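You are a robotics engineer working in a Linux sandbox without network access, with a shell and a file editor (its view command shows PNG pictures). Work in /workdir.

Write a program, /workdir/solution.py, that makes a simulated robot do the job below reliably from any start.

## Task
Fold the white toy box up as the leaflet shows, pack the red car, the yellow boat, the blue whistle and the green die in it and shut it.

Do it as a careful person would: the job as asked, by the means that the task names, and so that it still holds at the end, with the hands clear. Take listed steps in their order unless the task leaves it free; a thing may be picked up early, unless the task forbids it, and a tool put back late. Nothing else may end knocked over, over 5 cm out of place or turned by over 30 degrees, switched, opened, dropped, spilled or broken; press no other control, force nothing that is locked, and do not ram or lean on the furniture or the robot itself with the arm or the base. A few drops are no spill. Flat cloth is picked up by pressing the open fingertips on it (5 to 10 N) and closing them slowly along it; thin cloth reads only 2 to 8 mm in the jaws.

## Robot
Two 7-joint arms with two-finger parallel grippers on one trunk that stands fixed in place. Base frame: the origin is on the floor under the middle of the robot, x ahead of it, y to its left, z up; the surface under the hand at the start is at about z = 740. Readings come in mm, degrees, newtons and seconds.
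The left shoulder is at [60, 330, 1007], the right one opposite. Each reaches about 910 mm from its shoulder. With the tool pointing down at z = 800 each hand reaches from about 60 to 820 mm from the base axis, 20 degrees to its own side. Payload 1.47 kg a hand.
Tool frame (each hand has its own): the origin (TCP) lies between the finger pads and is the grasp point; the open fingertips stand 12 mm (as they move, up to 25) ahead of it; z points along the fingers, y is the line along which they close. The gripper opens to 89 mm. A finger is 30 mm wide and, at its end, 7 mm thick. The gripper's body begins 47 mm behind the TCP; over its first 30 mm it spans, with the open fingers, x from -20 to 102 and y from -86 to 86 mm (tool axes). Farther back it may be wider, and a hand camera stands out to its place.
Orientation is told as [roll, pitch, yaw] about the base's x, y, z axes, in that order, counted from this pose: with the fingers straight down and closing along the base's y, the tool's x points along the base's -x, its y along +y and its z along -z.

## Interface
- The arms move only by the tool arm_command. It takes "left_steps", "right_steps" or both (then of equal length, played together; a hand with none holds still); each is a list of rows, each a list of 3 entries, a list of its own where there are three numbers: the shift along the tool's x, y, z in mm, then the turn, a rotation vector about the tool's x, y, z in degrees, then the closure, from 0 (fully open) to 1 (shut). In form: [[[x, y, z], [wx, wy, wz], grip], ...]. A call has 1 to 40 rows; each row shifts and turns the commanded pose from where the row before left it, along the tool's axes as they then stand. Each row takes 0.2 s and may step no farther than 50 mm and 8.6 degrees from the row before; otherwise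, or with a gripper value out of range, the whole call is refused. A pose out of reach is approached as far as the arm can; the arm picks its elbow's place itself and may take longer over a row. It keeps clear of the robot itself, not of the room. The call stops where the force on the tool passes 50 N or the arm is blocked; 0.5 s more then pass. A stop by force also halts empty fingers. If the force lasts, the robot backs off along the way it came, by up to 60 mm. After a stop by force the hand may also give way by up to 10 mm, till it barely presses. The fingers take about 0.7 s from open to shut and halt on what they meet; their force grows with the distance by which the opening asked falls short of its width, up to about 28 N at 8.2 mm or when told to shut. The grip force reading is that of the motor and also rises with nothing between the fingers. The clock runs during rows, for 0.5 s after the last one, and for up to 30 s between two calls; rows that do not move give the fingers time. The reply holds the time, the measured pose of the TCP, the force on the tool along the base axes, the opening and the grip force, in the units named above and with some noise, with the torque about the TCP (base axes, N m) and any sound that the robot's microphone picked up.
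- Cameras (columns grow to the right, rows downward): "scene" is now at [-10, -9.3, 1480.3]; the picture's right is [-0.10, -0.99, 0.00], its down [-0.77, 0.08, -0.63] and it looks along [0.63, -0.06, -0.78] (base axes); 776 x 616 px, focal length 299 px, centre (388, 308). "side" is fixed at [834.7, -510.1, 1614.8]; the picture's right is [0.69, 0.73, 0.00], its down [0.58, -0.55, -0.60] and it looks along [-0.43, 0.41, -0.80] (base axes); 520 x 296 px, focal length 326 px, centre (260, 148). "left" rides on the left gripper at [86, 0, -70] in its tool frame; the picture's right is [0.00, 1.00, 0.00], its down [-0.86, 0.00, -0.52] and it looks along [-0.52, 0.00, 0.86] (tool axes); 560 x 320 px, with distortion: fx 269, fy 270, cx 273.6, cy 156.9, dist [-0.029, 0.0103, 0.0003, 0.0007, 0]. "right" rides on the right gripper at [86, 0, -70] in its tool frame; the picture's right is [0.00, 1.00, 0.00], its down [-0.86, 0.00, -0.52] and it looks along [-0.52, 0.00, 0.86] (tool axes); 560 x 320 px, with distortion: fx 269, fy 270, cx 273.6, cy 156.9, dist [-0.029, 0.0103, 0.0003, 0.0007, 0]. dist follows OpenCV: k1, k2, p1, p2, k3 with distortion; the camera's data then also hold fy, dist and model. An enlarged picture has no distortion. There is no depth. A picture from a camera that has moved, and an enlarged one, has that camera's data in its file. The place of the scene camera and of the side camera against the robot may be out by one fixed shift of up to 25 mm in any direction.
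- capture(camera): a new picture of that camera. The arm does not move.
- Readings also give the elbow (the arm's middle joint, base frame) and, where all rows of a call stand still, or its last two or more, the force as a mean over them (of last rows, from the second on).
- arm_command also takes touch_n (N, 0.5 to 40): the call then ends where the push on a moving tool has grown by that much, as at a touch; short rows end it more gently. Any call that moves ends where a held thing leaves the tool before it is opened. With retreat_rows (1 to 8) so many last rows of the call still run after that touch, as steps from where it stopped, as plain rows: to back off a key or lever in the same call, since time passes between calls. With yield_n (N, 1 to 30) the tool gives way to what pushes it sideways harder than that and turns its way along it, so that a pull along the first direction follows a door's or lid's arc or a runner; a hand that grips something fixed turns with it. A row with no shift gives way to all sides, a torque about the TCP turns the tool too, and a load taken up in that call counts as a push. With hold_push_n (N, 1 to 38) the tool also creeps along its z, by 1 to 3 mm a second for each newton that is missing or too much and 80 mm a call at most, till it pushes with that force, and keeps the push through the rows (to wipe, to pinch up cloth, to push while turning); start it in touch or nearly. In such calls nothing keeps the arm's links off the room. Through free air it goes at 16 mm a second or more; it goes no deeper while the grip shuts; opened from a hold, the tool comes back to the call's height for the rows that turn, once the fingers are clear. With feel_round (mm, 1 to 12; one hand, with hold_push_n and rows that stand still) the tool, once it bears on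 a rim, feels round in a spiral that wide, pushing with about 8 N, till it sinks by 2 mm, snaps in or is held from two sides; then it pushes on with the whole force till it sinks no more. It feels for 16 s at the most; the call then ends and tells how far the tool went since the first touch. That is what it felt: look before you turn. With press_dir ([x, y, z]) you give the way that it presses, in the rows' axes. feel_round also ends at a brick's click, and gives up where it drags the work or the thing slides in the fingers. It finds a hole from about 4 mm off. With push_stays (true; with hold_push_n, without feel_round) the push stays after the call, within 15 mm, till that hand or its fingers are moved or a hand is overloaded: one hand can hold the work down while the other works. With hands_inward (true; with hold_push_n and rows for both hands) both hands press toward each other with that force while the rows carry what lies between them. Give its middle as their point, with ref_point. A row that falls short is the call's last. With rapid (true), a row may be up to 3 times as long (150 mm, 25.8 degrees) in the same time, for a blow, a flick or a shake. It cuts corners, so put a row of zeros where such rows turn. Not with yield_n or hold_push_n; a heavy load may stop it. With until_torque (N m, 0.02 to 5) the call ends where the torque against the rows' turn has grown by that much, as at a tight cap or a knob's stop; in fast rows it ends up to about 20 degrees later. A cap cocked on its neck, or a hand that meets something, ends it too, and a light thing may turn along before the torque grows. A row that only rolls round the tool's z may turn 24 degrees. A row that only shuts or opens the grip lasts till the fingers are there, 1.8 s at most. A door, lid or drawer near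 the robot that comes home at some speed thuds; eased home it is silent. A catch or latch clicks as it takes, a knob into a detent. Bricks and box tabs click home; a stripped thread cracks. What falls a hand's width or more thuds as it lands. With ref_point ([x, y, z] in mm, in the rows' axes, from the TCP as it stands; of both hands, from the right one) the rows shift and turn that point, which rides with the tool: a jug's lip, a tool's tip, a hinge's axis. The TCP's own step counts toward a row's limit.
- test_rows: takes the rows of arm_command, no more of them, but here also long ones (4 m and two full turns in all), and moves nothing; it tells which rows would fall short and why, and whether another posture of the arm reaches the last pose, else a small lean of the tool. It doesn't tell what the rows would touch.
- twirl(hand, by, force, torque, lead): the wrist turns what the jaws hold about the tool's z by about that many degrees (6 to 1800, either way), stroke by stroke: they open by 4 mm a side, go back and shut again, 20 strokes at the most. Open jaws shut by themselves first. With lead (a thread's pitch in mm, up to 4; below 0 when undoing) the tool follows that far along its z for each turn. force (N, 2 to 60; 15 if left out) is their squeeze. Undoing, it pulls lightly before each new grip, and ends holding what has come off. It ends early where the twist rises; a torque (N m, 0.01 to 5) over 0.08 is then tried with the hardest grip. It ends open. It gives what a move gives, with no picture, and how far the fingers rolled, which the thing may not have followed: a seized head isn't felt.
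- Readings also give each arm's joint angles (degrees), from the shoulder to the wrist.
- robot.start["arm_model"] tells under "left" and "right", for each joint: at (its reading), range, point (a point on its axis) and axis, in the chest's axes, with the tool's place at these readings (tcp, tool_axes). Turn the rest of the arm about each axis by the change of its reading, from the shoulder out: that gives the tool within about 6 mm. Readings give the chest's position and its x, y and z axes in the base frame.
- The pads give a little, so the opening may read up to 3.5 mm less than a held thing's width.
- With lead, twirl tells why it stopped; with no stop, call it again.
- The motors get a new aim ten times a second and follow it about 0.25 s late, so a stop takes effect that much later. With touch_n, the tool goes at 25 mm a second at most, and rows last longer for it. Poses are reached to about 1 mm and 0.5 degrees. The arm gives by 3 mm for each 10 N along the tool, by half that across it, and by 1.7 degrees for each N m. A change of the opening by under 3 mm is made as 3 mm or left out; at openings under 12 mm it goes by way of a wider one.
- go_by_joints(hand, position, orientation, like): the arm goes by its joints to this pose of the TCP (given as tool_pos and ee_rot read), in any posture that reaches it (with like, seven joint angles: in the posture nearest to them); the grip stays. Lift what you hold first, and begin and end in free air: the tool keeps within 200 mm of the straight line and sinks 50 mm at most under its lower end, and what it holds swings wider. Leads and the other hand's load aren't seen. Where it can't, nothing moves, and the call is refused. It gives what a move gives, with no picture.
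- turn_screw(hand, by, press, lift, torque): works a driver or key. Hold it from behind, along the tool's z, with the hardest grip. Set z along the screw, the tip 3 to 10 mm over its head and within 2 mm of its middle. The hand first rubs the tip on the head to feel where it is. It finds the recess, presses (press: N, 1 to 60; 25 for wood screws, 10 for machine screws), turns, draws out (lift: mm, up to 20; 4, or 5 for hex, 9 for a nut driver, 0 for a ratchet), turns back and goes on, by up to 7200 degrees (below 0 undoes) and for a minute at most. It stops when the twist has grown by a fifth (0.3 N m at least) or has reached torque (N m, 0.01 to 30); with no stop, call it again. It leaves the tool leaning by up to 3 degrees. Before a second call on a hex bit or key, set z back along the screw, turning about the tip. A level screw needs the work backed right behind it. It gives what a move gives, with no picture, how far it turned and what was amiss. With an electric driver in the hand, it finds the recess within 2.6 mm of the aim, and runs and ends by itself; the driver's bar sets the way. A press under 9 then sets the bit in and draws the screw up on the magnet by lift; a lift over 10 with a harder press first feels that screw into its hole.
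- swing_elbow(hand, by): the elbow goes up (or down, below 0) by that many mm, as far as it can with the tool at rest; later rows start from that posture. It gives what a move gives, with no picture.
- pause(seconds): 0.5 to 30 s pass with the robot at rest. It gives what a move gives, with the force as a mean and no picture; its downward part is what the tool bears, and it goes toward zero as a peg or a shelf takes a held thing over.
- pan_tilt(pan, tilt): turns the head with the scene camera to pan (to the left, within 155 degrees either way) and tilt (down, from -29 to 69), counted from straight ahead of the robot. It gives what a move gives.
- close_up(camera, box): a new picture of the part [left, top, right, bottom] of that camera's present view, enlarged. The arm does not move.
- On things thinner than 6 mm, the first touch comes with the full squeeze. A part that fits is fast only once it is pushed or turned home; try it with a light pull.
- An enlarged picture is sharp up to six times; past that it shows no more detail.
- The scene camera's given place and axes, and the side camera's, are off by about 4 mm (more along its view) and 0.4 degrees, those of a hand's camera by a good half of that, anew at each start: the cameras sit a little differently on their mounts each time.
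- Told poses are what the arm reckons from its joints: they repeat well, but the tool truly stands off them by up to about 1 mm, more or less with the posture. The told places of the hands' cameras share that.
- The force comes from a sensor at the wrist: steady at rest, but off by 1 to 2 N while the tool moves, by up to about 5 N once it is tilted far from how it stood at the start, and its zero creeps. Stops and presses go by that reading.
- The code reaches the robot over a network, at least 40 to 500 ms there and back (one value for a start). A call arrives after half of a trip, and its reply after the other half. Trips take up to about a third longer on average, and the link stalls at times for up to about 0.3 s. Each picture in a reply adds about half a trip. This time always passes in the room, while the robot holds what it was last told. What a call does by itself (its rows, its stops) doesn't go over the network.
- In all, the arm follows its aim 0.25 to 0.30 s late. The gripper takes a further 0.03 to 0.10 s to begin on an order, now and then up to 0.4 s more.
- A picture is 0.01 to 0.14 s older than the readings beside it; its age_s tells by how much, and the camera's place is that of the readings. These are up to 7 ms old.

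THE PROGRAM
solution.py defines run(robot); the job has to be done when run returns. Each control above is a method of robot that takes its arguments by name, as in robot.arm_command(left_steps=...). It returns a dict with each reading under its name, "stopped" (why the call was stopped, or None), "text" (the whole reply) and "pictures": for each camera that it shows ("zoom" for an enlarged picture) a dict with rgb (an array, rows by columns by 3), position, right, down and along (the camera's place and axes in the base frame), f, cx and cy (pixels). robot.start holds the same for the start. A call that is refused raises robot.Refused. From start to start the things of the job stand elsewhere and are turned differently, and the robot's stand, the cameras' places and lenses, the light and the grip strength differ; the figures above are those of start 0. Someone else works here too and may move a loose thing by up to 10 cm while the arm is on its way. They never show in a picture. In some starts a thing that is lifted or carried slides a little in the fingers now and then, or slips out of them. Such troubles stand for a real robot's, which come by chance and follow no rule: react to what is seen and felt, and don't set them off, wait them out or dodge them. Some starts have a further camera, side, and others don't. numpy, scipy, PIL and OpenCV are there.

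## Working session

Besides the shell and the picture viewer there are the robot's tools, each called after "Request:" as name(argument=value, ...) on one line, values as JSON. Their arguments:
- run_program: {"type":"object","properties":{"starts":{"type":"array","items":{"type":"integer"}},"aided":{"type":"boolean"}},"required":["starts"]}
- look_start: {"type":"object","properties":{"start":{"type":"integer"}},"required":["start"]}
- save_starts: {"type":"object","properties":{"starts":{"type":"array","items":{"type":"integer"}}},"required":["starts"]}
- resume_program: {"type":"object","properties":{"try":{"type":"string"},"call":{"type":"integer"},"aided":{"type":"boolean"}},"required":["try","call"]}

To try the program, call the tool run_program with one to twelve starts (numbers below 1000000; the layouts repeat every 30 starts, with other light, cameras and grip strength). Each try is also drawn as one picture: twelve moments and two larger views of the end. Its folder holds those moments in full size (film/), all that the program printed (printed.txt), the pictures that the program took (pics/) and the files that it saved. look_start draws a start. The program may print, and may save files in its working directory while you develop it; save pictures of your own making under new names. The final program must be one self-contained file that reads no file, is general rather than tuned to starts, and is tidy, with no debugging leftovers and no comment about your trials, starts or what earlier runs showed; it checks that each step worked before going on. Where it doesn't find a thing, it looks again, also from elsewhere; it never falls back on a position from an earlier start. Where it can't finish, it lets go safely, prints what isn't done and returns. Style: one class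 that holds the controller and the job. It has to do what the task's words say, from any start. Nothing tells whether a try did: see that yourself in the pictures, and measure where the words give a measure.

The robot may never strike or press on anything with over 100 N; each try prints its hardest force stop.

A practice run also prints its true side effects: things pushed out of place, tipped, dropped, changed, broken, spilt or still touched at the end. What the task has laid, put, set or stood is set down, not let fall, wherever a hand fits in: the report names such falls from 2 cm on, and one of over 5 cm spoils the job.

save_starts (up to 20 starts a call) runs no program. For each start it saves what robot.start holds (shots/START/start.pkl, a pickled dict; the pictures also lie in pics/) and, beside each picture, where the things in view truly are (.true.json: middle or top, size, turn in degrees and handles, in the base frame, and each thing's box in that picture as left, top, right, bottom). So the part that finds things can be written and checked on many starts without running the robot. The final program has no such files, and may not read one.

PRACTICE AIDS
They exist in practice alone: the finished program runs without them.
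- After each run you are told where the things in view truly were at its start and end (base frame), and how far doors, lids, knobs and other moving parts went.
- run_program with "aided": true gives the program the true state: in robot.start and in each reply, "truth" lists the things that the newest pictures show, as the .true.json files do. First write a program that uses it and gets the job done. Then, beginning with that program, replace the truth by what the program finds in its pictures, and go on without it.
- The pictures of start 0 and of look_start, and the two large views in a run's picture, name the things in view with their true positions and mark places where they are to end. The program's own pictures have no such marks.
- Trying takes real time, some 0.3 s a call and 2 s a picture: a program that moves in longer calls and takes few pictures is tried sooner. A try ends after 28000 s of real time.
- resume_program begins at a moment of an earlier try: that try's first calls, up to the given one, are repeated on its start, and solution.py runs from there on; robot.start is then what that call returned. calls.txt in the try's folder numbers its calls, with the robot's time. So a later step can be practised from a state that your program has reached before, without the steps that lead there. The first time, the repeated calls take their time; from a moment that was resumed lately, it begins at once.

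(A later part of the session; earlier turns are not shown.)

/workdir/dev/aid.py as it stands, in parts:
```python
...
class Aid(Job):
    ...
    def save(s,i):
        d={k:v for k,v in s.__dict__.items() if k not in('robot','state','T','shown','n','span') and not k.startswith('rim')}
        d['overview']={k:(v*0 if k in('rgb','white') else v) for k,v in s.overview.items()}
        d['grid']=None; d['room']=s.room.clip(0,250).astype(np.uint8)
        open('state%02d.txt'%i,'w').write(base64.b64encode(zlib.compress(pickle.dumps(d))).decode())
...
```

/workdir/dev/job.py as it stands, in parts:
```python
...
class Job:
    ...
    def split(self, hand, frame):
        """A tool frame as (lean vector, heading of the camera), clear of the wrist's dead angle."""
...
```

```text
truly, at the end (base frame, mm): white toy box middle [521.0, -69.0, 741.0], turned -1.0 degrees; red car middle [539.0, -100.0, 751.0], turned -1.0 degrees; white toy box inside top [521.0, -68.0, 742.0], turned -1.0 degrees; yellow boat middle [489.0, -48.0, 752.0], turned -95.0 degrees; blue whistle middle [551.0, -48.0, 750.0], turned -93.0 degrees; green die middle [480.0, -104.0, 752.0], turned 89.0 degrees; white toy box wall top middle [520.0, -139.0, 793.0], turned to 94.4 degrees (shut 90.0, open 0.0); white toy box left front ear middle [463.0, -138.0, 767.0], turned to 89.6 degrees (shut 90.0, open 0.0); white toy box front wall middle [520.0, -142.0, 767.0], turned to 89.5 degrees (shut 90.0, open 0.0); white toy box lid flap middle [520.0, -133.0, 770.0], turned to 87.0 degrees (shut 90.0, open 0.0); white toy box inner wall middle [520.0, -136.0, 767.0], turned to 84.8 degrees (shut 90.0, open 0.0); white toy box left lid wing middle [438.0, -66.0, 772.0], turned to 89.0 degrees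 (shut 90.0, open 0.0); white toy box left side middle [435.0, -68.0, 767.0], turned to 89.6 degrees (shut 90.0, open 0.0); white toy box right front ear middle [577.0, -140.0, 767.0], turned to 89.6 degrees (shut 90.0, open 0.0); white toy box lid middle [521.0, -64.0, 792.0], turned to 92.9 degrees (shut 90.0, open 0.0); white axle pin middle [503.0, -590.0, 759.0], turned 0.0 degrees
truly, parts that move: white toy box left lid wing turns from 90 (shut) to 0 (open) degrees: 0 at the start, 0 to 150.8 on the way, 89 at the end; white toy box lid flap turns from 90 (shut) to 0 (open) degrees: 0 at the start, 0 to 135.6 on the way, 87 at the end; white toy box left front ear turns from 90 (shut) to 0 (open) degrees: -0 at the start, -19.9 to 154.8 on the way, 89.6 at the end; white toy box lid turns from 90 (shut) to 0 (open) degrees: 0 at the start, -1.1 to 92.9 on the way, 92.9 at the end; white toy box left back ear turns from 90 (shut) to 0 (open) degrees: 0 at the start, -19.9 to 151.3 on the way, 89.5 at the end; white toy box left side turns from 90 (shut) to 0 (open) degrees: -0 at the start, -0 to 146.2 on the way, 89.6 at the end; white toy box back wall turns from 90 (shut) to 0 (open) degrees: -0 at the start, -1 to 90.5 on the way, 87.5 at the end; white toy box wall top turns from 90 (shut) to 0 (open) degrees: -0 at the start, -0 to 94.6 on the way, 94.4 at the end
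Trying again: the fingers missed the blue whistle
The box is folded, packed and shut.

start 29: the program ran to its end; ended at 1184 s after 583 calls; force stops 0; side effects: none; picture: runs/080_start29/film.png
truly, at the start (base frame, mm): white toy box middle [649.0, 136.0, 741.0], turned -7.0 degrees; red car middle [787.0, 464.0, 749.0], turned 5.0 degrees; white toy box inside top [649.0, 137.0, 742.0], turned -7.0 degrees; yellow boat middle [525.0, -97.0, 750.0], turned 0.0 degrees; blue whistle middle [630.0, -97.0, 748.0], turned -130.0 degrees; green die middle [650.0, 569.0, 750.0], turned -118.0 degrees; white toy box left back ear middle [550.0, 247.0, 741.0], turned to 0.0 degrees (shut 90.0, open 0.0); white toy box left lid wing middle [572.0, 344.0, 741.0], turned to 0.0 degrees (shut 90.0, open 0.0); white toy box left front ear middle [525.0, 52.0, 741.0], turned to -0.0 degrees (shut 90.0, open 0.0); white toy box left side middle [537.0, 150.0, 741.0], turned to -0.0 degrees (shut 90.0, open 0.0); white toy box inner wall middle [628.0, -17.0, 741.0], turned to -0.0 degrees (shut 90.0, open 0.0); white toy box wall top middle [632.0, 10.0, 741.0], turned to -0.0 degrees (shut 90.0, open 0.0); white toy box lid middle [674.0, 327.0, 741.0], turned to 0.0 degrees (shut 90.0, open 0.0); white toy box back wall middle [661.0, 233.0, 741.0], turned to -0.0 degrees (shut 90.0, open 0.0); white toy box front wall middle [636.0, 38.0, 741.0], turned to -0.0 degrees (shut 90.0, open 0.0); white toy box lid flap middle [685.0, 417.0, 741.0], turned to 0.0 degrees (shut 90.0, open 0.0)
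truly, at the end (base frame, mm): white toy box middle [562.0, -60.0, 741.0], turned -1.0 degrees; red car middle [581.0, -94.0, 751.0], turned 0.0 degrees; white toy box inside top [562.0, -59.0, 742.0], turned -1.0 degrees; yellow boat middle [531.0, -36.0, 752.0], turned -89.0 degrees; blue whistle middle [589.0, -33.0, 750.0], turned -113.0 degrees; green die middle [516.0, -107.0, 752.0], turned -90.0 degrees; white toy box left front ear middle [504.0, -129.0, 767.0], turned to 89.6 degrees (shut 90.0, open 0.0); white toy box wall top middle [561.0, -130.0, 793.0], turned to 89.0 degrees (shut 90.0, open 0.0); yellow felt plug middle [522.0, -495.0, 753.0], turned -90.0 degrees; white toy box lid flap middle [561.0, -123.0, 775.0], turned to 88.9 degrees (shut 90.0, open 0.0); white toy box front wall middle [561.0, -132.0, 767.0], turned to 89.5 degrees (shut 90.0, open 0.0); white axle pin middle [603.0, -439.0, 759.0], turned 0.0 degrees; white toy box inner wall middle [561.0, -127.0, 767.0], turned to 90.2 degrees (shut 90.0, open 0.0); white toy box left lid wing middle [480.0, -57.0, 775.0], turned to 91.1 degrees (shut 90.0, open 0.0); white toy box left side middle [476.0, -58.0, 767.0], turned to 90.4 degrees (shut 90.0, open 0.0); ball bearing middle [585.0, -510.0, 758.0], turned 0.0 degrees
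truly, parts that move: white toy box left back ear turns from 90 (shut) to 0 (open) degrees: 0 at the start, -18.1 to 151.9 on the way, 89.5 at the end; white toy box left lid wing turns from 90 (shut) to 0 (open) degrees: 0 at the start, -0.2 to 153.5 on the way, 91.1 at the end; white toy box left front ear turns from 90 (shut) to 0 (open) degrees: -0 at the start, -18.2 to 152.6 on the way, 89.6 at the end; white toy box left side turns from 90 (shut) to 0 (open) degrees: -0 at the start, -0 to 145.7 on the way, 90.4 at the end; white toy box inner wall turns from 90 (shut) to 0 (open) degrees: -0 at the start, -0.4 to 131.1 on the way, 90.2 at the end; white toy box wall top turns from 90 (shut) to 0 (open) degrees: -0 at the start, -0 to 90.3 on the way, 89 at the end; white toy box lid turns from 90 (shut) to 0 (open) degrees: 0 at the start, -0.7 to 91.2 on the way, 90.7 at the end; white toy box back wall turns from 90 (shut) to 0 (open) degrees: -0 at the start, -1.2 to 90.5 on the way, 87.6 at the end
Trying again: the toy slipped out
Trying again: the hand camera does not show the green die
The box is folded, packed and shut.
```

```bash
cd /workdir && cp solution.py dev/final_080.py && python3 -c "
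from PIL import Image
im=Image.open('runs/080_start26/film.png'); print(im.size)
import glob
print(sorted(glob.glob('runs/080_start26/film/*')))
"; cat runs/080_start26/printed.txt; awk 'NR>1{d=$2-p; } {p=$2} 1' runs/080_start26/calls.txt | grep -v "arm_command$\|capture$\|close_up$\|go_by_joints$\|pause$\|swing_elbow$" | head
```

```text
(1280, 1000)
['runs/080_start26/film/00_0s.png', 'runs/080_start26/film/01_59s.png', 'runs/080_start26/film/02_85s.png', 'runs/080_start26/film/03_180s.png', 'runs/080_start26/film/04_336s.png', 'runs/080_start26/film/05_464s.png', 'runs/080_start26/film/06_640s.png', 'runs/080_start26/film/07_748s.png', 'runs/080_start26/film/08_779s.png', 'runs/080_start26/film/09_833s.png', 'runs/080_start26/film/10_836s.png', 'runs/080_start26/film/11_904s.png']
Trying again: the toy slipped out
The box is folded, packed and shut.
```

View /workdir/runs/080_start26/film.png

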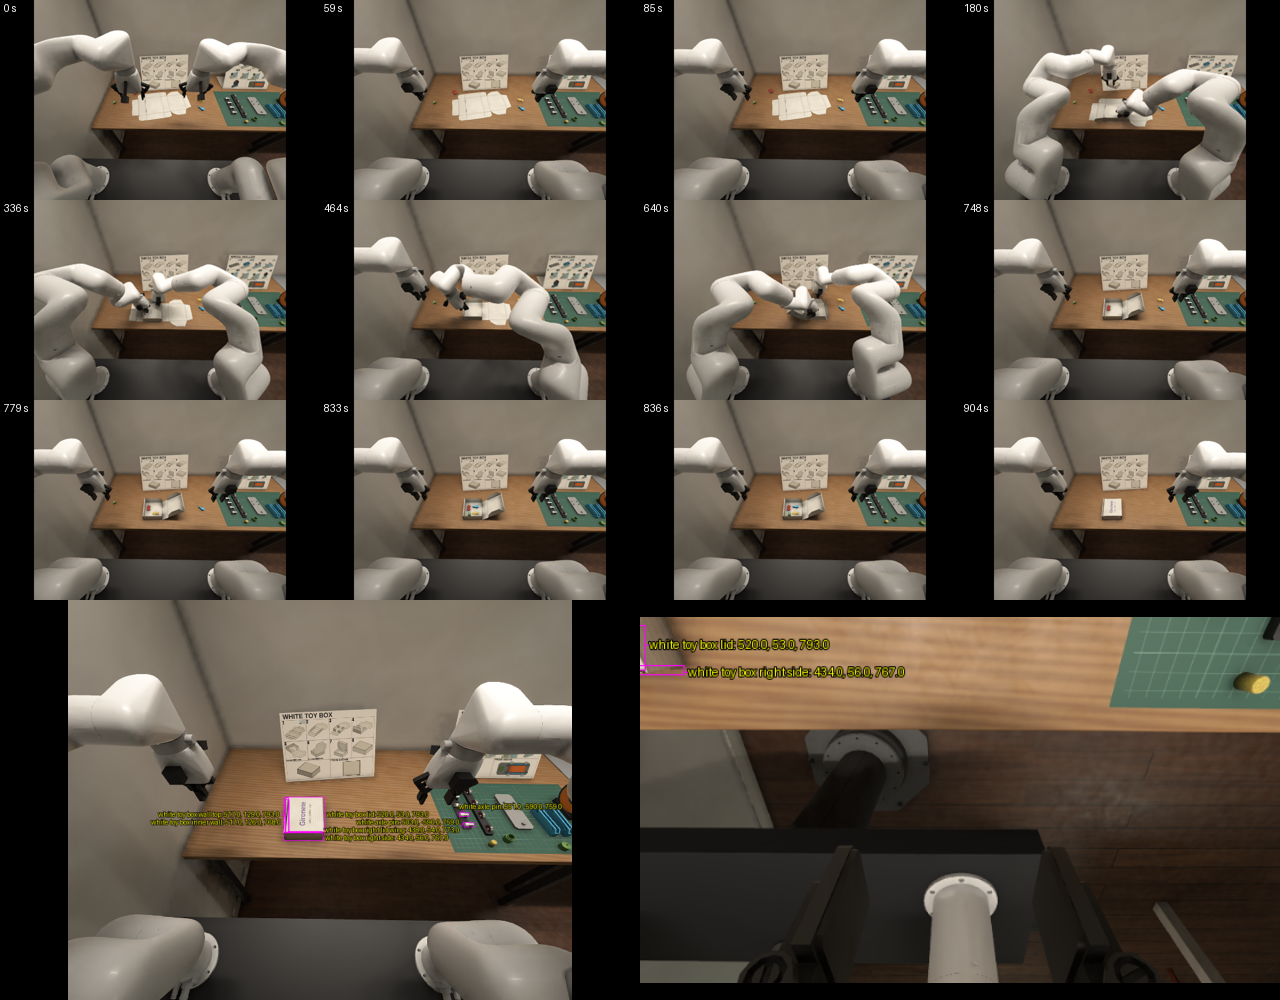

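```bash
cd /workdir && cat > /tmp/mont.py <<'EOF'
import sys,glob
from PIL import Image, ImageDraw
runs=sorted(glob.glob('/workdir/runs/%s_start*'%sys.argv[1]),key=lambda r:int(r.split('start')[1]))
W,H=300,238
n=len(runs); cols=5 if n<=10 else 6
im=Image.new('RGB',(cols*W,4*H))
for i,r in enumerate(runs):
    z=sorted(glob.glob(r+'/pics/*_zoom.png'),key=lambda f:int(f.split('/')[-1].split('_')[0]))
    for k,f in enumerate((z[-2],z[-1])):
        p=Image.open(f).resize((W,H)); ImageDraw.Draw(p).text((4,4),r.split('start')[1],fill=(255,0,0))
        im.paste(p,(i%cols*W,(i//cols*2+k)*H))
im.save('/tmp/o.png')
EOF
python3 /tmp/mont.py 080
```

```text
(no output)
```

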